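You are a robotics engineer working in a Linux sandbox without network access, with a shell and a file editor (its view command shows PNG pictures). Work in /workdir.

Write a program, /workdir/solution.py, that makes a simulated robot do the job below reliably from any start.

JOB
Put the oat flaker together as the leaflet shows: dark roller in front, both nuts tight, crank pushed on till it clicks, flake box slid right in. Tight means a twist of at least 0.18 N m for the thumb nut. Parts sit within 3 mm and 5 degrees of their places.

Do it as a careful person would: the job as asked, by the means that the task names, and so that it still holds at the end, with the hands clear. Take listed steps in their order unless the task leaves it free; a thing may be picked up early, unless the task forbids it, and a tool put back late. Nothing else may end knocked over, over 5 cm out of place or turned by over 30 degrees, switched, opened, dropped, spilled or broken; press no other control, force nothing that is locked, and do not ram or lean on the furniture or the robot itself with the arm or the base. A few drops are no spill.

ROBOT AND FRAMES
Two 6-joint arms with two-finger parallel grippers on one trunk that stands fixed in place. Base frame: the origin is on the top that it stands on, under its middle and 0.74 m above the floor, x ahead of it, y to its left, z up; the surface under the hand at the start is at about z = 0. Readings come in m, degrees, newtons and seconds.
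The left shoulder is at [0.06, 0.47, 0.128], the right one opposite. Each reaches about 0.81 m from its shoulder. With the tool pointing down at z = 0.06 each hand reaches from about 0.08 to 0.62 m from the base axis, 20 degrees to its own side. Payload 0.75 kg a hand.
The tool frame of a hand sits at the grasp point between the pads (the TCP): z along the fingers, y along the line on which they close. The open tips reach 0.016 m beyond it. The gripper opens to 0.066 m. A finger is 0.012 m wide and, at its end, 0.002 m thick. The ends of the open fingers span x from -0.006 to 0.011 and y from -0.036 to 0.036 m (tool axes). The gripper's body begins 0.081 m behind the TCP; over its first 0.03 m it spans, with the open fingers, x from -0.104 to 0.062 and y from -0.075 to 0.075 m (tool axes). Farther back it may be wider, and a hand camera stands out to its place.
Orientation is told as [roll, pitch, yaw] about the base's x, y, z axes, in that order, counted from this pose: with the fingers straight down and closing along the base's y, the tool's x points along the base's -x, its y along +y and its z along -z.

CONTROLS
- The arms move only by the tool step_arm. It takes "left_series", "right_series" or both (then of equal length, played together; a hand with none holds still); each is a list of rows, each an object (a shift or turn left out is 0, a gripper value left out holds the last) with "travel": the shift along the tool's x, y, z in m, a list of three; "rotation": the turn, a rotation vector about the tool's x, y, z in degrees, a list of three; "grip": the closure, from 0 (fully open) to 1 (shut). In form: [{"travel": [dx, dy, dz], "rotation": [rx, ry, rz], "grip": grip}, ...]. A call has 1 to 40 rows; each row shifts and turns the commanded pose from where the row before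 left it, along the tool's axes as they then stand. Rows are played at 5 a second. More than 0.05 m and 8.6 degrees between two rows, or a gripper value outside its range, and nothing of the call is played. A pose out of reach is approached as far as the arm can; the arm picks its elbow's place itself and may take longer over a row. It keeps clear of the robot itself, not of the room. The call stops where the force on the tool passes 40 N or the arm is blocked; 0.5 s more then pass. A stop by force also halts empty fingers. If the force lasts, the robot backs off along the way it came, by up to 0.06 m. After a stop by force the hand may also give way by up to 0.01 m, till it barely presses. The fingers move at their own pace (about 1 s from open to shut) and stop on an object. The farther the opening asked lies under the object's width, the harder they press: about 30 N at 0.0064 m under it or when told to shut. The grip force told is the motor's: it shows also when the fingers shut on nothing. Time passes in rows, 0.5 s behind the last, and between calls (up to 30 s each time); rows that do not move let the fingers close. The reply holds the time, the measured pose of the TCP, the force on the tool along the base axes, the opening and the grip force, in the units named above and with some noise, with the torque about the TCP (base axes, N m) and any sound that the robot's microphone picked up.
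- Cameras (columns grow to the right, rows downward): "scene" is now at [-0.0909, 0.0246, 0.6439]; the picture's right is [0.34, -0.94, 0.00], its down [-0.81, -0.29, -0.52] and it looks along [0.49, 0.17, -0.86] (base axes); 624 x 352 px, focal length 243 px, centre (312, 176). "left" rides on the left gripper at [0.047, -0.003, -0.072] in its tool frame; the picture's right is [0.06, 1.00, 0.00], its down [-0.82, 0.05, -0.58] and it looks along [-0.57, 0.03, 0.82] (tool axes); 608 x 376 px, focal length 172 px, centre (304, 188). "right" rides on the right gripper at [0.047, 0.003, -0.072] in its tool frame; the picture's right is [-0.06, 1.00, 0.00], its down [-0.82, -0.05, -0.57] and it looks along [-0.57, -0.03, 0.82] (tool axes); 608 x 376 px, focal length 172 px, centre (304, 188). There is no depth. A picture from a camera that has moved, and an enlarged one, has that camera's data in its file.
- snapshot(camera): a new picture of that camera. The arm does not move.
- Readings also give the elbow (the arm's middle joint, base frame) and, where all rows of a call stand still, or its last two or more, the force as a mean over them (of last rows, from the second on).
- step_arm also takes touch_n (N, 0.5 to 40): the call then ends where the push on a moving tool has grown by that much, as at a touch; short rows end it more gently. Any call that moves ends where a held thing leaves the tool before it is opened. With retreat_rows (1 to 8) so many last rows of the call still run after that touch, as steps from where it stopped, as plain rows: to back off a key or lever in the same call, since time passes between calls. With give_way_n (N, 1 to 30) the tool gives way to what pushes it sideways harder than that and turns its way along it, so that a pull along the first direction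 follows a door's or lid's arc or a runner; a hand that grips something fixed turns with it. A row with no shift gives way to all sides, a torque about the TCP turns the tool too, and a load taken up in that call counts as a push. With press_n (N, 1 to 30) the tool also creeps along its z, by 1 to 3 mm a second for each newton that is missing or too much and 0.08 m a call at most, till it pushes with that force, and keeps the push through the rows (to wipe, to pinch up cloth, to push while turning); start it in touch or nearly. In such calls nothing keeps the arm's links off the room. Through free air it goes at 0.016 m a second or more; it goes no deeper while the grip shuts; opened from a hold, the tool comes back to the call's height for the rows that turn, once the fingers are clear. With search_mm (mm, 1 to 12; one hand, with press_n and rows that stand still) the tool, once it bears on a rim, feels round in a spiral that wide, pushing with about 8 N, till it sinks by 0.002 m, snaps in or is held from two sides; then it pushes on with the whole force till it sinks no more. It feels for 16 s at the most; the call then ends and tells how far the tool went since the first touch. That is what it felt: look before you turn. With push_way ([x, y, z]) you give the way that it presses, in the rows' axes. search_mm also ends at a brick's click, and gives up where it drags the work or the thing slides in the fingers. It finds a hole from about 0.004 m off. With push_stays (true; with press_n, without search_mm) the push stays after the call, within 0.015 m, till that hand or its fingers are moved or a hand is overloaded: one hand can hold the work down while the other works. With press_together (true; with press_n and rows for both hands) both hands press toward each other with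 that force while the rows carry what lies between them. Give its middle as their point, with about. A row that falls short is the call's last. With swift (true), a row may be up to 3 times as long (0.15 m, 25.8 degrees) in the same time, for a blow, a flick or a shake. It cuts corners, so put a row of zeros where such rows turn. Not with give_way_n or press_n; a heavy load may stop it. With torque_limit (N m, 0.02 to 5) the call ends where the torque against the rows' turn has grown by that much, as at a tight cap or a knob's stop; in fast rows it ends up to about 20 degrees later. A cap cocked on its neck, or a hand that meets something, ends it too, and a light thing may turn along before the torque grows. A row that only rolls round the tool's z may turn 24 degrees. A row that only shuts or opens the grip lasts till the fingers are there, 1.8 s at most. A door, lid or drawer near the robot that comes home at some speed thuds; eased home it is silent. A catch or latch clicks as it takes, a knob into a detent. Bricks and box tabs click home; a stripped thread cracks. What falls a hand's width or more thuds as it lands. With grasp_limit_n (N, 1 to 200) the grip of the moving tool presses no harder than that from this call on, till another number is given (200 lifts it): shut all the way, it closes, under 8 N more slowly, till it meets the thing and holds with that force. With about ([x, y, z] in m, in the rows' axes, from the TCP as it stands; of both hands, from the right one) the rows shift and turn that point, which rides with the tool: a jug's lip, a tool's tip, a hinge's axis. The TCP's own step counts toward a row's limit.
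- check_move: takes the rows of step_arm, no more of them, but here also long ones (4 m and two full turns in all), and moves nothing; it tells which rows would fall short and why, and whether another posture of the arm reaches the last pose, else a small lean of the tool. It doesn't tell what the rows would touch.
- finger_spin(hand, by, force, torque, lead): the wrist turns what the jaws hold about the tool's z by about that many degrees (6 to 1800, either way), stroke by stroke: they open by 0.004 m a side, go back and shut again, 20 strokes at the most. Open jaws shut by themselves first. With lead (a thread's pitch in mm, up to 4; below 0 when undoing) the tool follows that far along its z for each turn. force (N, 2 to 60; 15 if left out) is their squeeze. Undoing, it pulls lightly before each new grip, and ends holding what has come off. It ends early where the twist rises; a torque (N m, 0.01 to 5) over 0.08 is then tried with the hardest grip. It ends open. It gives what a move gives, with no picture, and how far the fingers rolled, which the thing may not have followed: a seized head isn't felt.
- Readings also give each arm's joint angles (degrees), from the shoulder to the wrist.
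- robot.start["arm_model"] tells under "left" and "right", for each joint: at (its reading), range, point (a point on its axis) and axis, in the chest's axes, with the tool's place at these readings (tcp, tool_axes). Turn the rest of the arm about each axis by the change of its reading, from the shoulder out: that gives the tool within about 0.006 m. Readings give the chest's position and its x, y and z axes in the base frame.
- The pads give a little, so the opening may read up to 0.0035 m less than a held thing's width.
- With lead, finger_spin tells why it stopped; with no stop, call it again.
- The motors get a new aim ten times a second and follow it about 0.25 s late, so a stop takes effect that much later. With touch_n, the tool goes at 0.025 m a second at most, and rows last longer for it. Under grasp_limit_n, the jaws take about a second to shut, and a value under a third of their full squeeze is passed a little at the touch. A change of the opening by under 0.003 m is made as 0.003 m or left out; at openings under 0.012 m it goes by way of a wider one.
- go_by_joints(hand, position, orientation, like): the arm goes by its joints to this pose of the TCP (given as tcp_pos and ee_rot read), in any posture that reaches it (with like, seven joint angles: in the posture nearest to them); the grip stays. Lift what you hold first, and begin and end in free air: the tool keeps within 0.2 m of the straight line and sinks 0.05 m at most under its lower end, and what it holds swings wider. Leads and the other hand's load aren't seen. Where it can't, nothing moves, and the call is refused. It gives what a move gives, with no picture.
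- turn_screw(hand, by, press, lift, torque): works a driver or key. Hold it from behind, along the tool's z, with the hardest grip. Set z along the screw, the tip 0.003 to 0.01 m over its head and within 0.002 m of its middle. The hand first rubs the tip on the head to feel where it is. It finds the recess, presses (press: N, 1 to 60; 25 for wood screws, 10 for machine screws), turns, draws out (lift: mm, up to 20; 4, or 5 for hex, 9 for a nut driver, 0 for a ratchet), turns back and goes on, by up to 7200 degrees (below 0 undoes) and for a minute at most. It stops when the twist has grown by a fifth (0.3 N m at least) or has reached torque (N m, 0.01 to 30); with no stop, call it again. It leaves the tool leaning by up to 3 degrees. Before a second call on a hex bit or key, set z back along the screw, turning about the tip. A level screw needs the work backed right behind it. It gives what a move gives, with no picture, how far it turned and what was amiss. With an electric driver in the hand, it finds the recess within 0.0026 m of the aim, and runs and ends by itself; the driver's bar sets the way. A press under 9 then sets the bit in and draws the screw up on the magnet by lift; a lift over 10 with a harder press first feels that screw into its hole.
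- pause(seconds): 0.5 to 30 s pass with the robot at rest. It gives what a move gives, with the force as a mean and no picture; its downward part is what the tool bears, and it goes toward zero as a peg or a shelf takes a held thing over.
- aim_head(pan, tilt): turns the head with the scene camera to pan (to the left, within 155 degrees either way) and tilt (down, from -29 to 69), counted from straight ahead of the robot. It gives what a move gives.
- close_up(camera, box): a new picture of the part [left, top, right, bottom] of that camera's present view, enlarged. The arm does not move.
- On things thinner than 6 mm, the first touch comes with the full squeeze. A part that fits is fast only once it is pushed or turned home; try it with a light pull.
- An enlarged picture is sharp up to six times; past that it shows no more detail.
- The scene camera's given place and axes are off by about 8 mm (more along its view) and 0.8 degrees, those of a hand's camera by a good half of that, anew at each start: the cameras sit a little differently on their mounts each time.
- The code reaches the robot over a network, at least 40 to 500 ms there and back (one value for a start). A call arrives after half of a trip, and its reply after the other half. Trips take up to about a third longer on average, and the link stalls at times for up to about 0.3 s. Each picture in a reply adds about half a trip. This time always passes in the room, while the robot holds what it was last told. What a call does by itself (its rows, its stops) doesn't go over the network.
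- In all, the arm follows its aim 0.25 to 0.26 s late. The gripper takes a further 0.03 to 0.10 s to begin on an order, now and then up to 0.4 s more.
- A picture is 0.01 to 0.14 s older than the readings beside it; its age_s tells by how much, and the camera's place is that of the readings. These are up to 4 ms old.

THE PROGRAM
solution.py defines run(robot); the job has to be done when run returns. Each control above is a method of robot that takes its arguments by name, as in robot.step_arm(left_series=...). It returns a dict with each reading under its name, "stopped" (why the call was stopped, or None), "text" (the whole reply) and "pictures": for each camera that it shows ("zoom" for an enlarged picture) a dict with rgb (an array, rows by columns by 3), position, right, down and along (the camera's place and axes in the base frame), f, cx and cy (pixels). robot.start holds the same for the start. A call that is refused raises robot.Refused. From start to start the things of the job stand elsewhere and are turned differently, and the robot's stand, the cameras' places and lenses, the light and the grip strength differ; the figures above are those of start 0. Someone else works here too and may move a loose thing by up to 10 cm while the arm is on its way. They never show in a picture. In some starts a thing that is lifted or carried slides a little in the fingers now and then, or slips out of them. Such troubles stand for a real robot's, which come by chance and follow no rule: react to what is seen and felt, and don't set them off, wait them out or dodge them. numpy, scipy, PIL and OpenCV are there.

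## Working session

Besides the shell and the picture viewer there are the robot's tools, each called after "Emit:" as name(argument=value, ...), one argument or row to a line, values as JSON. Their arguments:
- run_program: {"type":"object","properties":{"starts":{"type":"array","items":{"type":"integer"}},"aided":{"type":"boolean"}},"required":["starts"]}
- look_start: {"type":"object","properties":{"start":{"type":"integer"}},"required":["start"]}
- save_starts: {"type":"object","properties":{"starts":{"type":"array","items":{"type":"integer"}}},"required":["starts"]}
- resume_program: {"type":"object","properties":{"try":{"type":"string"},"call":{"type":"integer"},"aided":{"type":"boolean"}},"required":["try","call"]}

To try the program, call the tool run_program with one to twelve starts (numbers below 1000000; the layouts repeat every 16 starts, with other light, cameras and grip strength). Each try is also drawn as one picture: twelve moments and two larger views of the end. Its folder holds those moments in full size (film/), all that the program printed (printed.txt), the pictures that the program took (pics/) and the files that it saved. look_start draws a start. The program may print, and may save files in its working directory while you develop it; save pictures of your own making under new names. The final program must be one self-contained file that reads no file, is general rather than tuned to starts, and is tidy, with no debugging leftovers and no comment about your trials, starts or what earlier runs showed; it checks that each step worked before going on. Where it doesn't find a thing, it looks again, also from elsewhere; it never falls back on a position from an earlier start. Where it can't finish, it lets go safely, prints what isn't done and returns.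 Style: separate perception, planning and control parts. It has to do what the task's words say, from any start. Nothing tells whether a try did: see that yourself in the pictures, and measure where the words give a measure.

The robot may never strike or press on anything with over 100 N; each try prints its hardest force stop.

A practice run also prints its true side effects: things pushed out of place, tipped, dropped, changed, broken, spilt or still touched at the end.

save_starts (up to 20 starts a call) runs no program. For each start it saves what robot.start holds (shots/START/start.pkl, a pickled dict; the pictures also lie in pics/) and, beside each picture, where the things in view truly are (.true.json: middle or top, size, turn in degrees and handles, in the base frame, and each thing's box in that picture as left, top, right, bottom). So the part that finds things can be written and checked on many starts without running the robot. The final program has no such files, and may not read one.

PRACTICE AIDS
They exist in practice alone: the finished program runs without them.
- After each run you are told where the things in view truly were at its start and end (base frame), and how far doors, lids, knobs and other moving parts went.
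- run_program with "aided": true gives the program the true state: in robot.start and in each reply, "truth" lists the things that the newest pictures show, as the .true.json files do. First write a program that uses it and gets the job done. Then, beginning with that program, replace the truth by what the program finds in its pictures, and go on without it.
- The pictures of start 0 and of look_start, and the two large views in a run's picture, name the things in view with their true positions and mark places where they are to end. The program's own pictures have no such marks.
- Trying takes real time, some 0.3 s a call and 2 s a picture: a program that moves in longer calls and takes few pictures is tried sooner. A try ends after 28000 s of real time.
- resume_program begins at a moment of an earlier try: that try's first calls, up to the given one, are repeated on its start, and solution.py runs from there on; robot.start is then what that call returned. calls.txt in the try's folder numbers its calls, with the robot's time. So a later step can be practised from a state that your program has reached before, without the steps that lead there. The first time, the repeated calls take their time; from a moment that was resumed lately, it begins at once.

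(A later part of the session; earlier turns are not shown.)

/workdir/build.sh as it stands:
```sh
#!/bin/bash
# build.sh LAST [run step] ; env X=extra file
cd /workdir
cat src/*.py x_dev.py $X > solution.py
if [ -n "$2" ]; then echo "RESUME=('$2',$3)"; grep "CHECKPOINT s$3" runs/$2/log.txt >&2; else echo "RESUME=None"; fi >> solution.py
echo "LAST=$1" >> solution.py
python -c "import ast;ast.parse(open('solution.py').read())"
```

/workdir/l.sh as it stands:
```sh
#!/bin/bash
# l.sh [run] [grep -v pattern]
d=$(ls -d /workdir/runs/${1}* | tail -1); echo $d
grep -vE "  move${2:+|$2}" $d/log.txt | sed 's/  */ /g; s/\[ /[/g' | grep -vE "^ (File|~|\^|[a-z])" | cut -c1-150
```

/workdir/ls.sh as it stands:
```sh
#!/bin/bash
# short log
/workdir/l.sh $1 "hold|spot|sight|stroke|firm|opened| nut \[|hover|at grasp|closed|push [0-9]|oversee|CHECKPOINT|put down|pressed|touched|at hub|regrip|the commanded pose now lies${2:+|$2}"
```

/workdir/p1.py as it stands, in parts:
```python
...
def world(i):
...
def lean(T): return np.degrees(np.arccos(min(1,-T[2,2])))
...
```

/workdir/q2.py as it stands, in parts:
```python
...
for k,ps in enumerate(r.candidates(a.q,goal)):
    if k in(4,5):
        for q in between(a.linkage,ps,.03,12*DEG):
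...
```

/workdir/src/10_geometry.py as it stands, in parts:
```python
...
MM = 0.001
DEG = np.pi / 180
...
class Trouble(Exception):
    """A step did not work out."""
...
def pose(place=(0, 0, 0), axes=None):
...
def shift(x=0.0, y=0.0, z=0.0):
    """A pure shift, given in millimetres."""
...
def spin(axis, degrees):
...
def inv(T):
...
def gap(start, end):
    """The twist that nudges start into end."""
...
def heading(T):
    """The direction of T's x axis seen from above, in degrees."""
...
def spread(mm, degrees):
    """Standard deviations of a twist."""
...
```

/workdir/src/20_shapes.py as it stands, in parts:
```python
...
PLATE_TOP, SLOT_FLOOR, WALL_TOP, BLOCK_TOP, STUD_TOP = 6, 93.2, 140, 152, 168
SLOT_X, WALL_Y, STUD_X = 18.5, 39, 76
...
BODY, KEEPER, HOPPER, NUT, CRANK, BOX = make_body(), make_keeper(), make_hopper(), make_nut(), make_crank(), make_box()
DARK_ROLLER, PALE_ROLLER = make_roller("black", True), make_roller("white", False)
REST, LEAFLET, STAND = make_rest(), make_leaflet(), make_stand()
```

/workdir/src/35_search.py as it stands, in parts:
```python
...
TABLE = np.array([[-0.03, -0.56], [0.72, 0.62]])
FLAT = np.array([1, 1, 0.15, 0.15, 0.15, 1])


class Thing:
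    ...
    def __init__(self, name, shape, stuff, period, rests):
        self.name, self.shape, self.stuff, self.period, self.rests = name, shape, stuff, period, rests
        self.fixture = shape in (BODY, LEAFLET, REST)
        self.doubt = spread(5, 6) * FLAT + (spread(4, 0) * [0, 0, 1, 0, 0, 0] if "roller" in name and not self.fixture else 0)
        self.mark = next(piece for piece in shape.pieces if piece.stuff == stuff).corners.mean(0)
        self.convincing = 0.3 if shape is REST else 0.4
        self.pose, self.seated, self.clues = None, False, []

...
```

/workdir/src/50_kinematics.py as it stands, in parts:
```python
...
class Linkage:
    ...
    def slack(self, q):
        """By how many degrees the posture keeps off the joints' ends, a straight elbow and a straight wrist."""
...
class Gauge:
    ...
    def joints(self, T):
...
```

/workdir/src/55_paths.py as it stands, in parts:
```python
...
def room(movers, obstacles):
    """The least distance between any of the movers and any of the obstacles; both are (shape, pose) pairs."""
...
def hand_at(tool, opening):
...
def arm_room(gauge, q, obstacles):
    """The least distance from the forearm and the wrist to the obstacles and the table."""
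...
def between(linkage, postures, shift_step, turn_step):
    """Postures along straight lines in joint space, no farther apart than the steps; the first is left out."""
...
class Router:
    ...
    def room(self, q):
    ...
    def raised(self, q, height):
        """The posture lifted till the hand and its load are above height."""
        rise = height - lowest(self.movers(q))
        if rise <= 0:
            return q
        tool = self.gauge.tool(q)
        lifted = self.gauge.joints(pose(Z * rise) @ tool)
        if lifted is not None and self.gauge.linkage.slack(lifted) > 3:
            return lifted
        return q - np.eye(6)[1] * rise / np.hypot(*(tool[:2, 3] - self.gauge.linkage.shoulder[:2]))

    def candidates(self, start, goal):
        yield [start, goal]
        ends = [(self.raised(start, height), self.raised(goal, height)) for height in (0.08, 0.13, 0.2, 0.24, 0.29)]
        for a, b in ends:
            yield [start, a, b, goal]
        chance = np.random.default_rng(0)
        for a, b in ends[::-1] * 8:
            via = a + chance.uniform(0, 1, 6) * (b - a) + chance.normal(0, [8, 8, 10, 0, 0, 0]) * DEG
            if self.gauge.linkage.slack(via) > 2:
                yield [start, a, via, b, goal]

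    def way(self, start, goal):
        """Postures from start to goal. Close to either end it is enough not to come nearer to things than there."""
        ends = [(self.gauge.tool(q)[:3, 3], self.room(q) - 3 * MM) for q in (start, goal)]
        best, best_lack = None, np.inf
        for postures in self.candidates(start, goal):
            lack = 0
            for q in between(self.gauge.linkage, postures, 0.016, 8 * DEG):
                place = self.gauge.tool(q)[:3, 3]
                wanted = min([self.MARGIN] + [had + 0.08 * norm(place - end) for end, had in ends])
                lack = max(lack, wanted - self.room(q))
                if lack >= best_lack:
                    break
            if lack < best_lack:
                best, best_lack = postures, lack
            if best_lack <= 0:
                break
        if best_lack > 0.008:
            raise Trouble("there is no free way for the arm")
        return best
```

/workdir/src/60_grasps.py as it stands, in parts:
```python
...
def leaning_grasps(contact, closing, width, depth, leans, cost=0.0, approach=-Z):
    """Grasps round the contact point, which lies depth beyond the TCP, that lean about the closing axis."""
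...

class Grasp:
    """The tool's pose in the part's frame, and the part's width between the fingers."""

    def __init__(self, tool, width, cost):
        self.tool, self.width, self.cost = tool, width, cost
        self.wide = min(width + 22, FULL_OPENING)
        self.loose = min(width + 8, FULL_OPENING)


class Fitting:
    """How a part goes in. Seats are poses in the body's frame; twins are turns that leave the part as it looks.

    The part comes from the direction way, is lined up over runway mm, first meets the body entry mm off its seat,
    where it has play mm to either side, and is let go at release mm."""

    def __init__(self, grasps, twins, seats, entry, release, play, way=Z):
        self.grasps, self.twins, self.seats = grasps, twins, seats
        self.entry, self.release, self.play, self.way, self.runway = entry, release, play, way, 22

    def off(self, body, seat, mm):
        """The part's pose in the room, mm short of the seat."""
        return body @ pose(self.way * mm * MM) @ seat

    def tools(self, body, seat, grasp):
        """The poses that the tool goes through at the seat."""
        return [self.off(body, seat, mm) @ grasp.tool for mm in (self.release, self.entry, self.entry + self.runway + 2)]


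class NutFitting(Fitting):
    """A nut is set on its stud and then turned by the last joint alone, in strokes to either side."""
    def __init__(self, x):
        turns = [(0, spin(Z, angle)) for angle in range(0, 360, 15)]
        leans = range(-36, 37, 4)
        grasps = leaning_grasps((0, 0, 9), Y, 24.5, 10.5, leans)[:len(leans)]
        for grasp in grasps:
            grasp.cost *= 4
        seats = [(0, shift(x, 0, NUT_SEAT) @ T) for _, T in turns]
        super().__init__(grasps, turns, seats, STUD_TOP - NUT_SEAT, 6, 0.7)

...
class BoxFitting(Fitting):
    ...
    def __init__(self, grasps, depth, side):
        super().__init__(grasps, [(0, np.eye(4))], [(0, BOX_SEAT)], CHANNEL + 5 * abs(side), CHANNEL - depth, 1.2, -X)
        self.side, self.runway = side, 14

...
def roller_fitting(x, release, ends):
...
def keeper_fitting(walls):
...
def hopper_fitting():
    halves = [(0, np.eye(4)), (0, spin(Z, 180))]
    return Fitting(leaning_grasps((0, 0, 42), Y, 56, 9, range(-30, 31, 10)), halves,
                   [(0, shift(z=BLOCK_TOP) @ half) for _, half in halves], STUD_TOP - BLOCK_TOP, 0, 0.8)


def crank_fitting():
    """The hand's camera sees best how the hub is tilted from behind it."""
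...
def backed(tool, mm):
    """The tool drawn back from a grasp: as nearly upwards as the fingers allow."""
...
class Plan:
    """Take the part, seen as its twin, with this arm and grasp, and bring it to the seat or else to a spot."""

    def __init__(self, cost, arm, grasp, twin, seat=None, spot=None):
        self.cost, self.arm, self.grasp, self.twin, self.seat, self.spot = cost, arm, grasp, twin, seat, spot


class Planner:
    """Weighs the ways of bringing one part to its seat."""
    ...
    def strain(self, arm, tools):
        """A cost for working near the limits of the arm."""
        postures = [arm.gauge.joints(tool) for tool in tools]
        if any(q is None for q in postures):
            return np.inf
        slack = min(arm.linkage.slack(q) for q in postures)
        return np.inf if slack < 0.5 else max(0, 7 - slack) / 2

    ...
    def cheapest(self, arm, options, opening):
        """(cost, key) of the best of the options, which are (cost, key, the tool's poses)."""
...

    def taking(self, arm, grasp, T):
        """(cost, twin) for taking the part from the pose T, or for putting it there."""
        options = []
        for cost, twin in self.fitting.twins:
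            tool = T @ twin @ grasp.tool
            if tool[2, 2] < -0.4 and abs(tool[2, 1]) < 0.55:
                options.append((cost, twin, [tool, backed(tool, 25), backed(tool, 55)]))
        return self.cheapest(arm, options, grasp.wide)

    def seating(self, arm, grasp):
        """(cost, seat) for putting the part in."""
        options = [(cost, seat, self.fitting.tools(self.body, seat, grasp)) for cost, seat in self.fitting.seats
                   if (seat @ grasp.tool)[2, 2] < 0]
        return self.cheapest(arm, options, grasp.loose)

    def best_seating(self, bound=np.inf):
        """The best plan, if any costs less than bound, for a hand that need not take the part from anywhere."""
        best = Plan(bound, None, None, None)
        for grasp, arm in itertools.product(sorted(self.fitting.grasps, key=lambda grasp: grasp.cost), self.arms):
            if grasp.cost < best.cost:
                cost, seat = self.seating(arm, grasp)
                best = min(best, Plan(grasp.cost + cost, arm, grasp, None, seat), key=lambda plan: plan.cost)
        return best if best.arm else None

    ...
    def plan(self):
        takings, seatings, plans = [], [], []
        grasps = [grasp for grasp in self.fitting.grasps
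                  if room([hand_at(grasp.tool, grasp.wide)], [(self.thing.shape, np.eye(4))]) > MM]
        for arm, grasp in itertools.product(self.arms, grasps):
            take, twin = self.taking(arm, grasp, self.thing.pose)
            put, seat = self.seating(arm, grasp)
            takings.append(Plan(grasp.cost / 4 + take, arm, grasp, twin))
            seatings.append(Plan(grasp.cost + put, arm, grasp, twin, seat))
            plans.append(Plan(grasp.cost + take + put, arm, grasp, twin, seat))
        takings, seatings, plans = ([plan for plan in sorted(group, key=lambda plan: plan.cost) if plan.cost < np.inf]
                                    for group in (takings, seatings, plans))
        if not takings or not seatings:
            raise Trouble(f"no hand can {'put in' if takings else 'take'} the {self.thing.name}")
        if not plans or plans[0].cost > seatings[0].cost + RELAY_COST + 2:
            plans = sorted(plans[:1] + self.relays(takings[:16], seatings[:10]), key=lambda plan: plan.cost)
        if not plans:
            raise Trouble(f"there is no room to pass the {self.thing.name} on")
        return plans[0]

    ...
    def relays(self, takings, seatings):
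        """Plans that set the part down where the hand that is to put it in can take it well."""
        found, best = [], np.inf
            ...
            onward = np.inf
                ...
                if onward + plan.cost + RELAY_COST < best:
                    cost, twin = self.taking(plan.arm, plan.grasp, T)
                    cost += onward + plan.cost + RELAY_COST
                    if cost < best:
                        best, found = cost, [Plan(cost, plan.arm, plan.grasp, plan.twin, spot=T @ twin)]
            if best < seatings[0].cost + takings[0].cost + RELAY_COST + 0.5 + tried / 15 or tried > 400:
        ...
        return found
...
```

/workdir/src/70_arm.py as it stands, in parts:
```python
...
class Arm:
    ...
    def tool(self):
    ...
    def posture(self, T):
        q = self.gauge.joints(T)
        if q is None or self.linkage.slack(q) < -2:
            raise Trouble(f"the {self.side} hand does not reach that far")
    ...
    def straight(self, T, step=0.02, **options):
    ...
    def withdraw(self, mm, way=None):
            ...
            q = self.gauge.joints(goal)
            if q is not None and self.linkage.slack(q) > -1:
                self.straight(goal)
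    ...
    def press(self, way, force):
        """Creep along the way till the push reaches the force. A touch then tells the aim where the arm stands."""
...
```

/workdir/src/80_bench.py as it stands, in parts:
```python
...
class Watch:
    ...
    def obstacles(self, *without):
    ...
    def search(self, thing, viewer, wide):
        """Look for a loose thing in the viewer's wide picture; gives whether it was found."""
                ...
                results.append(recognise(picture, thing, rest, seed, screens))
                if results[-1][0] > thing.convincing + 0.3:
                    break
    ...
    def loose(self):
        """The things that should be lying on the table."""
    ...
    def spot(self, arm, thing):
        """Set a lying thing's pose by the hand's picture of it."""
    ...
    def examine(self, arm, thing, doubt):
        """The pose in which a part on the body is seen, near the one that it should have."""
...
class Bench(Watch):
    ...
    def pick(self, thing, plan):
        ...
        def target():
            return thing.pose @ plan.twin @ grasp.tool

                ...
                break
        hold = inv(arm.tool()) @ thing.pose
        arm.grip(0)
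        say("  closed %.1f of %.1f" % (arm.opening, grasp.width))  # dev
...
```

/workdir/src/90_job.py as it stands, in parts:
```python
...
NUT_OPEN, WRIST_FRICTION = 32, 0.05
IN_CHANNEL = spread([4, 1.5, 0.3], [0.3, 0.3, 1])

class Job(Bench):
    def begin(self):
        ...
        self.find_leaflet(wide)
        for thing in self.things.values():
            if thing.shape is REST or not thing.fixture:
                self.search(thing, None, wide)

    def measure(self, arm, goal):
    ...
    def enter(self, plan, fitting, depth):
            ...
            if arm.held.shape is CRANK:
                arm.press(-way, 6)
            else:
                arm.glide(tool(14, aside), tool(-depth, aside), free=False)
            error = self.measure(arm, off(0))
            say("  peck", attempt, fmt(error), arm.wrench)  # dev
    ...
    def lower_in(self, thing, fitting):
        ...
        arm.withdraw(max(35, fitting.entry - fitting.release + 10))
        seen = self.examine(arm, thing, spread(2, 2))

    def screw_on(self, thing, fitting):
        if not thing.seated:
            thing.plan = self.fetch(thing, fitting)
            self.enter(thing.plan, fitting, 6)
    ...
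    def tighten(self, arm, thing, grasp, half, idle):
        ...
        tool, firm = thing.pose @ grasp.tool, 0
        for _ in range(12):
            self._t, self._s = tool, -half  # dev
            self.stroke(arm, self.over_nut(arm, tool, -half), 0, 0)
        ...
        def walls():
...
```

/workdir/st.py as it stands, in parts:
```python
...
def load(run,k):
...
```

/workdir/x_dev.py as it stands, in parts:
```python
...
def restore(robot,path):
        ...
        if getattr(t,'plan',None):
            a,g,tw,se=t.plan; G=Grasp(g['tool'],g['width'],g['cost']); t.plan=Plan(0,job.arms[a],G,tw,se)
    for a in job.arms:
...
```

```bash
cd /workdir && python - <<'EOF'
p='src/55_paths.py'; s=open(p).read()
a=s.index('        chance = np.random.default_rng(0)'); b=s.index('    def way(self')
s=s[:a]+'''        chance = np.random.default_rng(0)
        for _ in range(150):
            a, b = (ends[chance.integers(len(ends))][end] for end in (0, 1))
            top = ends[chance.integers(2, len(ends))]
            parts = chance.uniform(0, 1, (1, 6)) if chance.integers(2) else np.array([[0.0], [1.0]])
            vias = top[0] + parts * (top[1] - top[0]) + chance.normal(0, [7, 7, 9, 0, 0, 0], (len(parts), 6)) * DEG
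            if all(self.gauge.linkage.slack(via) > 0 and self.room(via) > self.MARGIN for via in vias):
                yield [start, a, *vias, b, goal]

'''+s[b:]
s=s.replace('''            if best_lack <= 0:
                break''','''            if best_lack <= 0.1 * MM * max(0, tried - 6):
                break''').replace("        for postures in self.candidates(start, goal):","        for tried, postures in enumerate(self.candidates(start, goal)):")
s=s.replace("self.gauge.linkage.slack(lifted) > 3","self.gauge.linkage.slack(lifted) > 0")
open(p,'w').write(s)
p='src/70_arm.py'; s=open(p).read()
s=s.replace("if q is None or self.linkage.slack(q) < -2:","if q is None or self.linkage.slack(q) < -4:")
s=s.replace("self.linkage.slack(q) > -1:","self.linkage.slack(q) > -2:")
open(p,'w').write(s)
p='src/60_grasps.py'; s=open(p).read()
s=s.replace("return np.inf if slack < 0.5 else max(0, 7 - slack) / 2","return np.inf if slack < 0.5 else max(0, 6 - slack) / 2")
open(p,'w').write(s)
EOF
cat >> q2.py <<'EOF'
t0=time.time(); w=r.way(a.q,goal); print(len(w),time.time()-t0,min(r.room(q) for q in between(a.linkage,w,.01,5*DEG)),[where(a.gauge.tool(q)) for q in w])
EOF
sed -i 's/if k in(4,5)/if k in()/' q2.py; python q2.py
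cat > p1m.py <<'EOF'
from p1 import *
def where(T): return '(%.0f %.0f)'%(*(T[:2,3]/MM),)
for i in map(int,sys.argv[1:] or range(16)):
    th=world(i); B=th['body'].pose; walls=[WALL_Y,-WALL_Y]; line=''; t0=time.time()
    for n,f in (('dark roller',lambda:roller_fitting(-SLOT_X,8,(0,))),('pale roller',lambda:roller_fitting(SLOT_X,19,(0,180))),('first keeper',lambda:keeper_fitting(walls)),('second keeper',lambda:keeper_fitting(walls)),('hopper',hopper_fitting),('first nut',lambda:NutFitting(-STUD_X)),('second nut',lambda:NutFitting(STUD_X)),('crank',crank_fitting)):
        t=th[n]; line+=' |'+n[:2]+n.split()[-1][0]
        if t.pose is None: continue
        for k in range(3):
            try: p=Planner(arms,t,f(),B,[(STAND,np.eye(4))]+[(o.shape,o.pose) for o in th.values() if o is not t and o.pose is not None]).plan()
            except Trouble as e: line+=' '+str(e); break
            line+=' %s%.0f'%(p.arm.side[0],p.cost)
            if p.spot is None:
                t.pose=B@p.seat
                if 'nut' in n: line+='/%d'%round(lean(p.grasp.tool))
                if 'keeper' in n: walls.remove(round(p.seat[1,3]/MM)); line+='w'*(p.grasp.width>50)
                break
            t.pose=p.spot@inv(p.twin)
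    print(i,'%.0fs'%(time.time()-t0),line,flush=True)
EOF
(python p1m.py 0 1 2 3 4 5 6 7 > tmp/a.txt &) ; python p1m.py 8 9 10 11 12 13 14 15 > tmp/b.txt; sleep 20; cat tmp/a.txt tmp/b.txt
```

```text
right 4.5 (105 150 0 90°) 1.1863162517547607
[ 65.9353 -24.0574 141.8332  -0.7931  61.4528 -78.4949] [ 88.5915  43.2919  52.7466  -0.8133  83.5103 -73.4486] 0.04412322187148702 0.011093832110119467
5 8.529201745986938 0.010033706430036024 ['(152 290 84 34°)', '(152 290 170 34°)', '(281 157 530 41°)', '(81 -67 241 16°)', '(81 -76 70 16°)']
0 25s  |dar l6 |par l15 |fik l3 |sek l3 |hoh r6 l1 |fin r6 l2/0 |sen r6 l2/0 |crc r8
1 16s  |dar l6 |par l13 |fik l3 |sek l9 l3 |hoh r5 l1 |fin r6 l2/0 |sen l12/28 |crc r3
2 24s  |dar l6 |par l13 |fik l3 |sek l22 l3 |hoh r4 l0 |fin r6 l2/0 |sen r6 l2/0 |crc r4
3 23s  |dar l11 r5 |par l15 |fik l4 |sek l7 r3 |hoh r0 |fin r2/0 |sen r3/0 |crc r4
4 14s  |dar l15 |par l14 |fik l3 |sek l7 |hoh r2 |fin r3/0 |sen r13/24 |crc r10 r3
5 26s  |dar l7 |par l13 |fik l5 |sek l4 |hoh r7 l2 |fin l5/8 |sen r6 l2/0 |crc l21 r5
6 16s  |dar l9 |par l14 |fik l3 |sek l14 |hoh r6 l1 |fin r6 l2/0 |sen l17/36 |crc r3
7 17s  |dar l9 |par l14 |fik l3 |sek l5 |hoh r5 l1 |fin r6 l2/0 |sen r17 l13/24 |crc r3
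8 17s  |dar l6 |par l13 |fik l3 |sek l5 |hoh r5 l1 |fin r6/12 |sen r12 l8/8 |crc r3
9 22s  |dar l10 r4 |par l16 |fik r11 r3 |sek l4 |hoh r0 |fin r2/0 |sen r3/0 |crc r3
10 13s  |dar l12 r6 |par l18 r12 |fik r5 |sek l7 r3 |hoh r1 |fin r2/0 |sen r13/24 |crc r3
11 13s  |dar l15 |par l15 |fik l4 |sek l7 |hoh r2 |fin r3/0 |sen r13/24 |crc r4
12 15s  |dar l6 |par l13 |fik l3 |sek l9 |hoh no hand can take the hopper |fin r5/12 |sen r8 l4/8 |crc r3
13 16s  |dar l8 |par l15 |fik l8 |sek l10 |hoh r6 l1 |fin r6 l2/0 |sen r17 l13/24 |crc r3
14 16s  |dar l9 |par l14 |fik l3 |sek l5 |hoh r6 l1 |fin r6 l2/0 |sen l15/32 |crc r3
15 32s  |dar l7 |par l13 |fik l4 |sek l3 |hoh r5 l1 |fin r6 l2/0 |sen r6 l2/0 |crc r10 r3
```

```bash
cd /workdir && cat > q3.py <<'EOF'
from p1 import *
def where(T): return '(%.0f %.0f %.0f°)'%(*(T[:2,3]/MM),heading(T))
for i in range(16):
    th=world(i); print(i,'body',where(th['body'].pose),'hopper',where(th['hopper'].pose))
th=world(12); t=th['hopper']; B=th['body'].pose
for n in ('first keeper','second keeper','pale roller','dark roller'): th[n].pose=None
obs=[(STAND,np.eye(4))]+[(o.shape,o.pose) for o in th.values() if o is not t and o.pose is not None]
for g in leaning_grasps((0, 0, 42), Y, 56, 9, range(-50, 51, 10)):
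    tools=[backed(t.pose@g.tool,m) for m in (0,25,55)]
    print(round(lean(g.tool)),round(room([hand_at(g.tool,66)],[(HOPPER,np.eye(4))])/MM),round(room([hand_at(T,66) for T in tools],obs)/MM),[[None if a.gauge.joints(T) is None else round(a.linkage.slack(a.gauge.joints(T))) for T in tools] for a in arms])
EOF
python q3.py
```

```text
0 body (320 100 -0°) hopper (506 1 80°)
1 body (368 98 -1°) hopper (437 -171 99°)
2 body (321 99 1°) hopper (492 -98 149°)
3 body (272 -50 1°) hopper (427 -243 21°)
4 body (321 -0 0°) hopper (483 -176 124°)
5 body (320 99 0°) hopper (527 -71 63°)
6 body (370 49 -0°) hopper (553 -74 40°)
7 body (369 49 -1°) hopper (543 -225 139°)
8 body (323 50 1°) hopper (485 -131 77°)
9 body (272 -49 0°) hopper (453 -206 174°)
10 body (369 -49 -0°) hopper (214 -387 96°)
11 body (321 1 0°) hopper (454 -217 111°)
12 body (319 49 -1°) hopper (514 -73 143°)
13 body (369 49 -0°) hopper (535 -83 52°)
14 body (371 50 0°) hopper (495 -188 9°)
15 body (272 99 1°) hopper (387 -101 69°)
50 4 50 [[None, None, None], [None, None, None]]
40 3 50 [[None, None, None], [None, None, None]]
30 4 50 [[None, None, None], [None, None, None]]
20 4 40 [[None, None, None], [None, None, None]]
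10 5 24 [[None, None, None], [None, None, None]]
0 5 10 [[None, None, None], [None, None, None]]
10 5 -6 [[None, None, None], [None, None, None]]
20 4 -20 [[None, None, None], [-2, None, None]]
30 4 -19 [[None, None, None], [0, -2, None]]
40 4 -28 [[4, 4, 2], [1, 0, -3]]
50 5 -31 [[5, 8, 8], [1, 1, -1]]
50 4 -21 [[7, 8, 7], [1, 0, -1]]
40 3 7 [[3, 2, 0], [1, -1, -4]]
30 4 18 [[None, None, None], [-1, -3, None]]
20 4 27 [[None, None, None], [-3, None, None]]
10 5 38 [[None, None, None], [None, None, None]]
0 5 50 [[None, None, None], [None, None, None]]
10 5 50 [[None, None, None], [None, None, None]]
20 4 50 [[None, None, None], [None, None, None]]
30 4 50 [[None, None, None], [None, None, None]]
40 4 50 [[None, None, None], [None, None, None]]
50 5 50 [[None, None, None], [None, None, None]]
```

```bash
cd /workdir && python - <<'EOF'
p='src/60_grasps.py'; s=open(p).read()
s=s.replace('''    where it has play mm to either side, and is let go at release mm."""

    def __init__(self, grasps, twins, seats, entry, release, play, way=Z):
        self.grasps, self.twins, self.seats = grasps, twins, seats
''','''    where it has play mm to either side, and is let go at release mm. Tilts are turns that the closing fingers may
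    give it, where it lies too far off for a square grasp."""

    def __init__(self, grasps, twins, seats, entry, release, play, way=Z, tilts=()):
        self.grasps, self.twins, self.seats, self.tilts = grasps, twins, seats, list(tilts)
''')
s=s.replace('''class Grasp:
''','''def tilts_about(height):
    return [(0.8 * abs(angle), shift(z=height) @ spin(X, angle) @ shift(z=-height)) for angle in (10, -10, 18, -18)]


class Grasp:
''')
s=s.replace("            grasp.cost *= 4\n","            grasp.cost = 4 * grasp.cost + 10 * max(0, grasp.cost - 1.6)\n")
s=s.replace("CHANNEL - depth, 1.2, -X)","CHANNEL - depth, 1.2, -X,\n                         tilts_about(34))")
s=s.replace("for _, half in halves], STUD_TOP - BLOCK_TOP, 0, 0.8)","for _, half in halves], STUD_TOP - BLOCK_TOP, 0, 0.8,\n                   tilts=tilts_about(46))")
s=s.replace('''    """Take the part, seen as its twin, with this arm and grasp, and bring it to the seat or else to a spot."""

    def __init__(self, cost, arm, grasp, twin, seat=None, spot=None):
        self.cost, self.arm, self.grasp, self.twin, self.seat, self.spot = cost, arm, grasp, twin, seat, spot
''','''    """Take the part with this arm and grasp, as its twin and with the tilt; bring it to the seat or else to a spot."""

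    def __init__(self, cost, arm, grasp, turns=(None, None), seat=None, spot=None):
        self.cost, self.arm, self.grasp, self.seat, self.spot = cost, arm, grasp, seat, spot
        self.twin, self.tilt = turns
''')
a=s.index('    def taking(self'); b=s.index('    def seating(self')
s=s[:a]+'''    def taking(self, arm, grasp, T, tilts=()):
        """(cost, (twin, tilt)) for taking the part from the pose T, or for putting it there."""
        options = []
        for (cost, twin), (more, tilt) in itertools.product(self.fitting.twins, [(0, np.eye(4)), *tilts]):
            tool = T @ twin @ tilt @ grasp.tool
            if tool[2, 2] < -0.4 and abs(tool[2, 1]) < 0.55:
                options.append((cost + more, (twin, tilt), [tool, backed(tool, 25), backed(tool, 55)]))
        cost, turns = self.cheapest(arm, options, grasp.wide)
        return cost, turns or (None, None)

'''+s[b:]
s=s.replace("Plan(bound, None, None, None)","Plan(bound, None, None)").replace("Plan(grasp.cost + cost, arm, grasp, None, seat)","Plan(grasp.cost + cost, arm, grasp, seat=seat)")
s=s.replace('''            take, twin = self.taking(arm, grasp, self.thing.pose)
            put, seat = self.seating(arm, grasp)
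            takings.append(Plan(grasp.cost / 4 + take, arm, grasp, twin))
            seatings.append(Plan(grasp.cost + put, arm, grasp, twin, seat))
            plans.append(Plan(grasp.cost + take + put, arm, grasp, twin, seat))''','''            take, turns = self.taking(arm, grasp, self.thing.pose, self.fitting.tilts)
            put, seat = self.seating(arm, grasp)
            takings.append(Plan(grasp.cost / 4 + take, arm, grasp, turns))
            seatings.append(Plan(grasp.cost + put, arm, grasp, turns, seat))
            plans.append(Plan(grasp.cost + take + put, arm, grasp, turns, seat))''')
s=s.replace('''                    cost, twin = self.taking(plan.arm, plan.grasp, T)
''','''                    cost, (twin, _) = self.taking(plan.arm, plan.grasp, T)
''').replace("Plan(cost, plan.arm, plan.grasp, plan.twin, spot=T @ twin)]","Plan(cost, plan.arm, plan.grasp, (plan.twin, plan.tilt), spot=T @ twin)]")
open(p,'w').write(s)

p='src/80_bench.py'; s=open(p).read()
s=s.replace("return thing.pose @ plan.twin @ grasp.tool","return thing.pose @ plan.twin @ plan.tilt @ grasp.tool")
s=s.replace("        hold = inv(arm.tool()) @ thing.pose\n","        hold = inv(arm.tool()) @ target() @ inv(plan.twin @ grasp.tool)\n")
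open(p,'w').write(s)

p='src/35_search.py'; s=open(p).read()
s=s.replace('''        self.convincing = 0.3 if shape is REST else 0.4
''','')
s=s.replace('''FLAT = np.array([1, 1, 0.15, 0.15, 0.15, 1])
''','''FLAT = np.array([1, 1, 0.15, 0.15, 0.15, 1])
CONVINCING = 0.4
''')
s=s.replace('''        self.doubt = spread(5, 6) * FLAT + (spread(4, 0) * [0, 0, 1, 0, 0, 0] if "roller" in name and not self.fixture else 0)
''','''        self.doubt = spread(5, 6) * FLAT + spread([0, 0, 4], 0) * (shape in (DARK_ROLLER, PALE_ROLLER))
''')
open(p,'w').write(s)
p='src/80_bench.py'; s=open(p).read()
s=s.replace("thing.convincing","CONVINCING")
open(p,'w').write(s)

p='src/90_job.py'; s=open(p).read()
s=s.replace('''        for thing in self.things.values():
            if thing.shape is REST or not thing.fixture:
                self.search(thing, None, wide)
''','''        dark, pale = rollers = self.things["dark roller"], self.things["pale roller"]
        for thing in rollers:
            self.search(thing, None, wide)
        if dark.pose is not None and pale.pose is not None:
            middle = (dark.pose + pale.pose)[:3, 3] / 2
            self.things["roller rest"].pose = pose(middle * [1, 1, 0]) @ spin(Z, heading(pale.pose))
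        for thing in self.loose():
            if thing not in rollers:
                self.search(thing, None, wide)
''')
s=s.replace('''                arm.press(-way, 6)
''','''                arm.press(-way, 6)
            elif arm.held.shape is BOX:
                arm.straight(tool(-depth, aside), 0.008, free=False, touch_n=15)
''')
s=s.replace("        for _ in range(12):\n            self._t","        for _ in range(20):\n            self._t")
s=s.replace('''        seen = self.examine(arm, thing, spread(2, 2))
''','''        seen = self.examine(arm, thing, spread(2, 2))
        if np.any(np.abs(gap(inv(body) @ thing.pose, inv(body) @ seen)) > SEATED[thing.shape]):
            thing.pose, thing.seated = seen, False
            raise Trouble(f"the {thing.name} does not sit right")
''')
s=s.replace("IN_CHANNEL =","SEATED = {DARK_ROLLER: spread([4, 4, 7], 5), PALE_ROLLER: spread([4, 4, 7], 5), KEEPER: spread([4.5, 2.2, 7], 4),\n          HOPPER: spread(3, 2)}\nIN_CHANNEL =")
open(p,'w').write(s)
s=open('x_dev.py').read()
s=s.replace("Plan(0,job.arms[a],G,tw,se)","Plan(0,job.arms[a],G,(tw,np.eye(4)),se)")
open('x_dev.py','w').write(s)
EOF
grep -n "REST\|convincing" src/*.py | cut -c1-150; python p1m.py 12 6 14 1; ./build.sh 9
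```

```text
src/20_shapes.py:249:REST, LEAFLET, STAND = make_rest(), make_leaflet(), make_stand()
src/35_search.py:17:        self.fixture = shape in (BODY, LEAFLET, REST)
src/35_search.py:46:              Thing("roller rest", REST, "wood", 180, [up])]
src/35_search.py:119:        if shape is not REST:
12 16s  |dar l6 |par l13 |fik l3 |sek l9 |hoh r13 l1 |fin r6/12 |sen r12 l8/8 |crc r3
6 16s  |dar l9 |par l14 |fik l3 |sek l14 |hoh r6 l1 |fin r6 l2/0 |sen r17 l13/24 |crc r3
14 16s  |dar l9 |par l14 |fik l3 |sek l5 |hoh r6 l1 |fin r6 l2/0 |sen l18/28 |crc r3
1 15s  |dar l6 |par l13 |fik l3 |sek l9 l3 |hoh r5 l1 |fin r6 l2/0 |sen l12/24 |crc r3
```

Emit:
run_program(
  starts=[20,21,22,28],
)

```text
start 20: the program ran to its end; ended at 20 s after 21 calls; force stops 0; side effects: none; picture: runs/042_start20/film.png
truly, at the start (base frame, m): dark drive roller middle [0.196, 0.213, 0.026], turned 149.0 degrees; pale roller middle [0.266, 0.181, 0.026], turned 149.0 degrees; bearing keeper middle [0.436, 0.141, 0.024], turned 146.0 degrees; bearing keeper middle [0.441, 0.252, 0.024], turned -124.0 degrees; hopper middle [0.483, -0.176, 0.028], turned 34.0 degrees; flake box middle [0.246, 0.432, 0.022], turned 157.0 degrees; thumb nut middle [0.221, -0.276, 0.007], turned -100.0 degrees; thumb nut middle [0.327, -0.26, 0.007], turned 82.0 degrees; crank middle [0.272, -0.161, 0.01], turned -22.0 degrees; roller rest middle [0.232, 0.201, 0.006], turned -121.0 degrees
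truly, at the end (base frame, m): dark drive roller middle [0.196, 0.213, 0.026], turned 149.0 degrees; pale roller middle [0.266, 0.181, 0.026], turned 149.0 degrees; bearing keeper middle [0.436, 0.141, 0.024], turned 146.0 degrees; bearing keeper middle [0.441, 0.252, 0.024], turned -124.0 degrees; hopper middle [0.483, -0.176, 0.028], turned 34.0 degrees; flake box middle [0.246, 0.432, 0.022], turned 157.0 degrees; thumb nut middle [0.221, -0.276, 0.007], turned -100.0 degrees; thumb nut middle [0.327, -0.26, 0.007], turned 82.0 degrees; crank middle [0.272, -0.161, 0.01], turned -22.0 degrees; roller rest middle [0.232, 0.201, 0.006], turned -121.0 degrees; lid middle [0.67, -0.53, 0.167], turned -90.0 degrees
n plan
    raise Trouble(f"no hand can {'put in' if takings else 'take'} the {self.thing.name}")
<run_path>.Trouble: no hand can take the dark roller

start 21: the program ran to its end; ended at 878 s after 516 calls; force stops 0; side effects: none; picture: runs/042_start21/film.png
truly, at the start (base frame, m): dark drive roller middle [0.121, 0.246, 0.026], turned -180.0 degrees; pale roller middle [0.197, 0.255, 0.026], turned -180.0 degrees; bearing keeper middle [0.488, 0.135, 0.024], turned -11.0 degrees; bearing keeper middle [0.378, 0.361, 0.024], turned 119.0 degrees; hopper middle [0.526, -0.071, 0.028], turned -28.0 degrees; flake box middle [0.318, 0.47, 0.022], turned 73.0 degrees; thumb nut middle [0.201, -0.105, 0.007], turned 31.0 degrees; thumb nut middle [0.361, -0.091, 0.007], turned -132.0 degrees; crank middle [0.117, 0.025, 0.01], turned 23.0 degrees; roller rest middle [0.158, 0.255, 0.006], turned -90.0 degrees; leaflet middle [0.649, 0.36, 0.133], turned -90.0 degrees
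truly, at the end (base frame, m): dark drive roller middle [0.301, 0.091, 0.098], turned -180.0 degrees; bearing keeper middle [0.321, 0.061, 0.128], turned 90.0 degrees; hopper middle [0.321, 0.1, 0.18], turned -90.0 degrees; flake box middle [0.318, 0.47, 0.022], turned 73.0 degrees; thumb nut middle [0.244, 0.1, 0.164], turned -127.0 degrees; thumb nut middle [0.396, 0.1, 0.164], turned 17.0 degrees; crank middle [0.117, 0.025, 0.01], turned 23.0 degrees; roller rest middle [0.158, 0.255, 0.006], turned -90.0 degrees; lid middle [0.67, -0.43, 0.167], turned -90.0 degrees
^
  File "solution.py", line 1846, in pick
    raise Trouble(f"the fingers missed the {thing.name}")
<run_path>.Trouble: the fingers missed the crank

start 22: the program ran to its end; ended at 231 s after 176 calls; force stops 0; side effects: of keeper1 is still touched; picture: runs/042_start22/film.png
truly, at the start (base frame, m): dark drive roller middle [0.381, 0.199, 0.026], turned -152.0 degrees; pale roller middle [0.444, 0.243, 0.026], turned -152.0 degrees; bearing keeper middle [0.196, 0.161, 0.024], turned 101.0 degrees; bearing keeper middle [0.558, 0.122, 0.024], turned 33.0 degrees; hopper middle [0.553, -0.073, 0.028], turned 130.0 degrees; flake box middle [0.305, 0.494, 0.022], turned 180.0 degrees; thumb nut middle [0.318, -0.208, 0.007], turned -104.0 degrees; thumb nut middle [0.27, -0.201, 0.007], turned -110.0 degrees; crank middle [0.147, -0.007, 0.01], turned 8.0 degrees; roller rest middle [0.409, 0.224, 0.006], turned -62.0 degrees; leaflet middle [0.61, 0.422, 0.133], turned -88.0 degrees
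truly, at the end (base frame, m): dark drive roller middle [0.351, 0.043, 0.098], turned 0.0 degrees; pale roller middle [0.388, 0.051, 0.098], turned 0.0 degrees; bearing keeper middle [0.37, 0.09, 0.128], turned -90.0 degrees; bearing keeper middle [0.556, 0.12, 0.065], turned 31.0 degrees; hopper middle [0.553, -0.073, 0.028], turned 130.0 degrees; flake box middle [0.305, 0.494, 0.022], turned 180.0 degrees; thumb nut middle [0.318, -0.208, 0.007], turned -104.0 degrees; thumb nut middle [0.27, -0.201, 0.007], turned -110.0 degrees; crank middle [0.147, -0.007, 0.01], turned 8.0 degrees; roller rest middle [0.409, 0.224, 0.006], turned -62.0 degrees; leaflet middle [0.61, 0.422, 0.133], turned -88.0 degrees
", line 1430, in posture
    raise Trouble(f"the {self.side} hand does not reach that far")
<run_path>.Trouble: the left hand does not reach that far

start 28: the program ran to its end; ended at 19 s after 24 calls; force stops 0; side effects: none; picture: runs/042_start28/film.png
truly, at the start (base frame, m): dark drive roller middle [0.153, 0.258, 0.026], turned 154.0 degrees; pale roller middle [0.225, 0.232, 0.026], turned 154.0 degrees; bearing keeper middle [0.368, 0.196, 0.024], turned 44.0 degrees; bearing keeper middle [0.492, 0.063, 0.024], turned 50.0 degrees; hopper middle [0.517, -0.07, 0.028], turned 54.0 degrees; flake box middle [0.357, 0.358, 0.022], turned 175.0 degrees; thumb nut middle [0.302, -0.122, 0.007], turned -67.0 degrees; thumb nut middle [0.388, -0.234, 0.007], turned -177.0 degrees; crank middle [0.148, -0.077, 0.01], turned -21.0 degrees; roller rest middle [0.19, 0.25, 0.006], turned -116.0 degrees; leaflet middle [0.62, 0.369, 0.133], turned -87.0 degrees
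truly, at the end (base frame, m): dark drive roller middle [0.153, 0.258, 0.026], turned 154.0 degrees; pale roller middle [0.225, 0.232, 0.026], turned 154.0 degrees; bearing keeper middle [0.368, 0.196, 0.024], turned 44.0 degrees; bearing keeper middle [0.492, 0.063, 0.024], turned 50.0 degrees; hopper middle [0.517, -0.07, 0.028], turned 54.0 degrees; flake box middle [0.357, 0.358, 0.022], turned 175.0 degrees; thumb nut middle [0.302, -0.122, 0.007], turned -67.0 degrees; thumb nut middle [0.388, -0.234, 0.007], turned -177.0 degrees; crank middle [0.148, -0.077, 0.01], turned -21.0 degrees; roller rest middle [0.19, 0.25, 0.006], turned -116.0 degrees; leaflet middle [0.62, 0.369, 0.133], turned -87.0 degrees; lid middle [0.67, -0.48, 0.167], turned -90.0 degrees
n plan
    raise Trouble(f"no hand can {'put in' if takings else 'take'} the {self.thing.name}")
<run_path>.Trouble: no hand can take the dark roller
```

```bash
cd /workdir; for s in 20 21 22 28; do ./ls.sh 042_start$s " search| down \[|peck 0|examine"; done
```

```text
/workdir/runs/042_start20
6 8 body (309 -1 0 -0°) 0.92
7 8 leaflet (558 262 0 0°) 0.96
17 8 TROUBLE no hand can take the dark roller
18 8 TROUBLE no hand can take the dark roller
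19 8 TROUBLE no hand can take the dark roller
20 8 TROUBLE no hand can take the dark roller
21 8 TROUBLE no hand can take the dark roller
21 8 Traceback (most recent call last):
<run_path>.Trouble: no hand can take the dark roller

/workdir/runs/042_start21
6 8 body (322 98 0 -0°) 0.97
7 8 leaflet (554 356 3 0°) 0.96
20 8 PLAN dark roller left 15.4 direct
53 63 PLAN pale roller left 14.1 direct
76 95 PLAN first keeper left 2.6 direct
105 134 PLAN second keeper left 4.1 direct
129 172 PLAN hopper right 7.1 (105 -150 0 -60°)
151 218 PLAN hopper left 2.0 direct
183 264 PLAN first nut left 5.6 direct
219 314 regain [-5.4 -0.2 -0.5 | 0.24 -14.07 -1.67]
308 537 PLAN second nut right 6.5 (105 -50 0 0°)
333 570 PLAN second nut left 2.5 direct
388 688 regain [3.6 -3.4 -0.1 |-0.90 -1.10 0.00]
438 796 PLAN crank left 21.7 (97 49 10 -30°)
443 809 !! step_arm left hand out of reach, approached as far as the arm can: row 1 (row 1: the arm would meet the robot's body; short by 0.007 m and 
443 809 STOP out of reach
445 810 !! step_arm left hand out of reach, approached as far as the arm can: row 1 (row 1: the arm would meet the robot's body; short by 0.016 m and 
445 810 STOP out of reach
447 812 !! step_arm left hand out of reach, approached as far as the arm can: row 1 (row 1: the arm would meet the robot's body; short by 0.016 m and 
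447 812 STOP out of reach
449 813 !! step_arm left hand out of reach, approached as far as the arm can: row 1 (row 1: the arm would meet the robot's body; short by 0.015 m and 
449 813 STOP out of reach
452 816 TROUBLE the fingers missed the crank
454 817 PLAN crank left 23.4 (97 49 10 -30°)
459 825 !! step_arm left hand out of reach, approached as far as the arm can: row 1 (row 1: the arm would meet the robot's body; short by 0.007 m and 
459 825 STOP out of reach
461 826 !! step_arm left hand out of reach, approached as far as the arm can: row 1 (row 1: the arm would meet the robot's body; short by 0.016 m and 
461 826 STOP out of reach
463 827 !! step_arm left hand out of reach, approached as far as the arm can: row 1 (row 1: the arm would meet the robot's body; short by 0.017 m and 
463 827 STOP out of reach
465 828 !! step_arm left hand out of reach, approached as far as the arm can: row 1 (row 1: the arm would meet the robot's body; short by 0.016 m and 
465 828 STOP out of reach
468 832 TROUBLE the fingers missed the crank
470 833 PLAN crank left 23.5 (97 49 10 -30°)
475 840 !! step_arm left hand out of reach, approached as far as the arm can: row 1 (row 1: the arm would meet the robot's body; short by 0.007 m and 
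475 840 STOP out of reach
477 841 !! step_arm left hand out of reach, approached as far as the arm can: row 1 (row 1: the arm would meet the robot's body; short by 0.016 m and 
477 841 STOP out of reach
479 843 !! step_arm left hand out of reach, approached as far as the arm can: row 1 (row 1: the arm would meet the robot's body; short by 0.016 m and 
479 843 STOP out of reach
481 844 !! step_arm left hand out of reach, approached as far as the arm can: row 1 (row 1: the arm would meet the robot's body; short by 0.015 m and 
481 844 STOP out of reach
484 847 TROUBLE the fingers missed the crank
486 848 PLAN crank left 23.3 (97 49 10 -30°)
491 856 !! step_arm left hand out of reach, approached as far as the arm can: row 1 (row 1: the arm would meet the robot's body; short by 0.006 m and 
491 856 STOP out of reach
493 857 !! step_arm left hand out of reach, approached as far as the arm can: row 1 (row 1: the arm would meet the robot's body; short by 0.014 m and 
493 857 STOP out of reach
495 858 !! step_arm left hand out of reach, approached as far as the arm can: row 1 (row 1: the arm would meet the robot's body; short by 0.014 m and 
495 858 STOP out of reach
497 859 !! step_arm left hand out of reach, approached as far as the arm can: row 1 (row 1: the arm would meet the robot's body; short by 0.013 m and 
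497 859 STOP out of reach
500 862 TROUBLE the fingers missed the crank
502 864 PLAN crank left 23.5 (97 49 10 -30°)
505 870 !! step_arm left hand out of reach, approached as far as the arm can: row 5 (row 5: the arm would meet the robot's body; short by 0.004 m and 
505 870 STOP out of reach
507 871 !! step_arm left hand out of reach, approached as far as the arm can: row 1 (row 1: the arm would meet the robot's body; short by 0.017 m and 
507 871 STOP out of reach
509 872 !! step_arm left hand out of reach, approached as far as the arm can: row 1 (row 1: the arm would meet the robot's body; short by 0.017 m and 
509 872 STOP out of reach
511 874 !! step_arm left hand out of reach, approached as far as the arm can: row 1 (row 1: the arm would meet the robot's body; short by 0.016 m and 
511 874 STOP out of reach
513 875 !! step_arm left hand out of reach, approached as far as the arm can: row 1 (row 1: the arm would meet the robot's body; short by 0.016 m and 
513 875 STOP out of reach
516 878 TROUBLE the fingers missed the crank
516 878 Traceback (most recent call last):
<run_path>.Trouble: the fingers missed the crank

/workdir/runs/042_start22
6 8 body (363 62 0 0°) 0.95
7 8 leaflet (505 432 2 3°) 0.96
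18 8 PLAN dark roller left 7.8 direct
47 58 PLAN pale roller left 14.4 direct
72 97 PLAN first keeper left 2.6 direct
97 136 PLAN second keeper left 9.2 direct
106 151 TROUBLE the left hand does not reach that far
114 160 PLAN second keeper left 9.1 direct
123 170 TROUBLE the left hand does not reach that far
131 179 PLAN second keeper left 8.9 direct
142 192 TROUBLE the left hand does not reach that far
150 201 PLAN second keeper left 8.7 direct
159 212 TROUBLE the left hand does not reach that far
167 220 PLAN second keeper left 8.3 direct
176 231 TROUBLE the left hand does not reach that far
176 231 Traceback (most recent call last):
<run_path>.Trouble: the left hand does not reach that far

/workdir/runs/042_start28
6 8 body (331 57 0 -0°) 0.92
7 8 leaflet (533 370 3 4°) 0.97
20 8 TROUBLE no hand can take the dark roller
21 8 TROUBLE no hand can take the dark roller
22 8 TROUBLE no hand can take the dark roller
23 8 TROUBLE no hand can take the dark roller
24 8 TROUBLE no hand can take the dark roller
24 8 Traceback (most recent call last):
<run_path>.Trouble: no hand can take the dark roller
```

```bash
cd /workdir && awk '$1>=97 && $1<=106' runs/042_start22/log.txt | sed 's/  */ /g' | cut -c1-150; grep -E "search.*roller" runs/042_start2[08]/log.txt; grep -m1 "out of reach, " runs/042_start21/log.txt; awk '$1>=205 && $1<=222' runs/042_start21/log.txt | sed 's/  */ /g' | cut -c1-150
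cat > q2.py <<'EOF'
from st import *
j=load('042_start22',3); t=j.things['second keeper']; f=keeper_fitting([-WALL_Y]); print(where(t.pose))
p=Planner(j.arms,t,f,j.body.pose,j.obstacles(t)).plan(); a=p.arm; print(p.cost,lean(p.grasp.tool),p.grasp.width)
for T in f.tools(j.body.pose,p.seat,p.grasp): q=a.gauge.joints(T); print(np.degrees(q).round(),a.linkage.slack(q))
j=load('042_start21',7); t=j.things['crank']; f=crank_fitting(); print(where(t.pose))
P=Planner(j.arms,t,f,j.body.pose,j.obstacles(t))
for a in j.arms:
  for g in f.grasps:
    T=t.pose@g.tool
    if T[2,2]<-.4 and lean(T)%10==0:
        q=a.gauge.joints(T); print(a.side,lean(T),'%.1f'%P.taking(a,g,t.pose)[0],round(room([hand_at(T,g.wide)],P.obstacles[:1])/MM),round(room([hand_at(T,g.wide)],P.obstacles[1:])/MM),None if q is None else (round(a.linkage.slack(q)),round(arm_room(a.gauge,q,P.obstacles)/MM)),end=' | ')
EOF
python q2.py
```

```text
97 136 PLAN second keeper left 9.2 direct
98 143 move left dq [-19.04 16.86 -9.38 10.11 -24.15 102.38] err [-0.13 0.19 -0.56 0.69 0.34 0.04] F [-2.6 1.6 0.1]
99 143 spot second keeper [ -0.2 0.6 0.5 |-0.11 0.19 0.01] 0.81 1.00 228
100 146 move left dq [ 0. 0.24 4.48 -0.21 -4.56 -0.94] err [-0.01 0.3 -0.04 0. 0.18 -0.09] F [ 0.6 -0.4 1.9]
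101 146 spot second keeper [ -0.1 0.2 0.2 | 0.10 -0.02 -0.03] 0.82 0.99 224
102 148 move left dq [ 0.02 1. 3.4 0.25 -4.74 -0.74] err [ 0.06 0.31 -0.52 -0.16 0.28 0.08] F [ 1.6 -0.6 1.6]
103 148 spot second keeper [ 0.1 -0.5 -0.4 |-0.19 -0.05 -0.03] 0.85 0.96 250
103 148 at grasp [ 0.1 -0.1 0.1 |-0.27 -0.09 0.03]
104 150 closed 14.7 of 16.0
105 151 move left dq [ 0. -1.44 -5.98 -0.5 7.33 1.25] err [-0.02 0.36 0.18 -0.03 0.21 0.12] F [ 0.3 -0.8 -2.2]
106 151 hold second keeper [ -0.2 0.4 -0.7 | 0.26 -0.29 0.25] 0.98 [ -0.1 0.5 -0.8 | 0.42 -0.32 0.24] 0.97 206 w 14.7
106 151 TROUBLE the left hand does not reach that far
runs/042_start20/log.txt:8   8 search dark roller [0.73] (196 224 14 -31°)
runs/042_start20/log.txt:9   8 search pale roller [0.83] (258 182 22 149°)
runs/042_start28/log.txt:8   8 search dark roller [0.7] (171 277 16 -26°)
runs/042_start28/log.txt:10   8 search pale roller [0.27 0.79] (237 241 23 154°)
443 809    !! step_arm left hand out of reach, approached as far as the arm can: row 1 (row 1: the arm would meet the robot's body; short by 0.007 m and 0.0 degrees)
205 300 hold first nut [ -0.2 -0.0 -0.4 |-0.01 -0.18 -0.02] 0.90 [ -0.2 -0.0 -0.4 |-0.01 -0.21 -0.13] 0.91 123 w 24.8
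206 303 move left dq [ 0.25 0.96 3.28 -0.34 -3.37 -0.14] err [ 0.08 0.44 -0. 0.26 -0.08 -0.16] F [ 0.5 -0.7 1.4]
207 303 sight body [ 0.1 0.0 0.0 |-0.02 0.01 0.01] 0.99 157 
207 303 sight hopper [ 0.3 -0.1 -0.2 | 0.01 0.08 -0.03] 0.96 279 
208 303 hold first nut [ -0.3 -0.1 -0.3 |-0.02 -0.18 -0.01] 0.93 [ -0.3 -0.1 -0.3 |-0.05 -0.14 -0.05] 0.92 123 w 24.8
208 303 hover [ -1.0 -1.2 -3.7 | 0.27 0.51 -0.27]
209 306 move left dq [-0.04 -0.55 0.05 -0.29 -0. 0.24] err [ 0.03 0.26 -0.29 -0. 0.27 0.27] F [-0.3 -1.1 1.3]
210 306 sight body [ -0.1 0.1 -0.0 | 0.03 -0.00 0.02] 0.97 167 
210 306 sight hopper [ 0.3 -0.0 -0.0 |-0.01 0.06 -0.04] 0.97 306 
211 306 hold first nut [ -0.3 -0.1 -0.2 |-0.02 -0.17 -0.04] 0.93 [ -0.3 -0.1 -0.2 |-0.11 -0.16 -0.20] 0.93 123 w 24.8
211 306 hover [ -0.1 -0.4 -0.7 | 0.26 0.20 0.18]
212 310 move left dq [-0.01 -0.22 2.26 -0.09 -2.35 -0.36] err [-0.07 -0.08 -0.23 0.19 0.18 0.06] F [ 0.7 -0.9 13.4]
213 310 sight body [ 0.1 0.1 0.0 |-0.00 0.00 0.02] 0.96 166 
213 310 sight hopper [ 0.2 -0.0 0.1 |-0.01 0.04 -0.02] 0.98 281 
214 310 hold first nut [ -0.1 -0.1 -0.3 |-0.11 -0.25 -0.00] 0.93 [ -0.1 -0.1 -0.3 |-0.24 -0.29 0.12] 0.93 123 w 24.8
214 310 peck 0 [ -0.2 -0.1 -4.2 |-0.18 0.02 0.04] [ 0.7 -0.9 13.4 0.25 0.1 -0.01]
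216 313 CHECKPOINT s20 call 216
218 314 sight body [ -0.1 0.0 -0.0 |-0.02 0.01 -0.00] 0.97 161 
218 314 sight hopper [ 0.2 -0.2 -0.1 | 0.01 0.03 -0.03] 0.97 312 
219 314 nut [ -0.1 -0.1 0.3 | 0.07 -0.13 0.07] 0.92 131 h 6.28
219 314 regain [ -5.4 -0.2 -0.5 | 0.24 -14.07 -1.67]
221 323 move left dq [ 6.79 -4.29 6.04 -12.31 -6.96 -112.79] err [ 0.2 0.09 -0.07 -0.24 0.09 0.49] F [ 0.4 -0.1 2.2]
(551 136 -0 123°)
9.164913569707922 20 16
[ 62.  35.  54. -19.  83.  63.] 7.664273321971842
[ 62.  36.  45. -19.  90.  60.] 4.7226971044596215
[ 62.  38.  37. -19.  96.  59.] 2.037077550165376
(74 47 10 23°)
```

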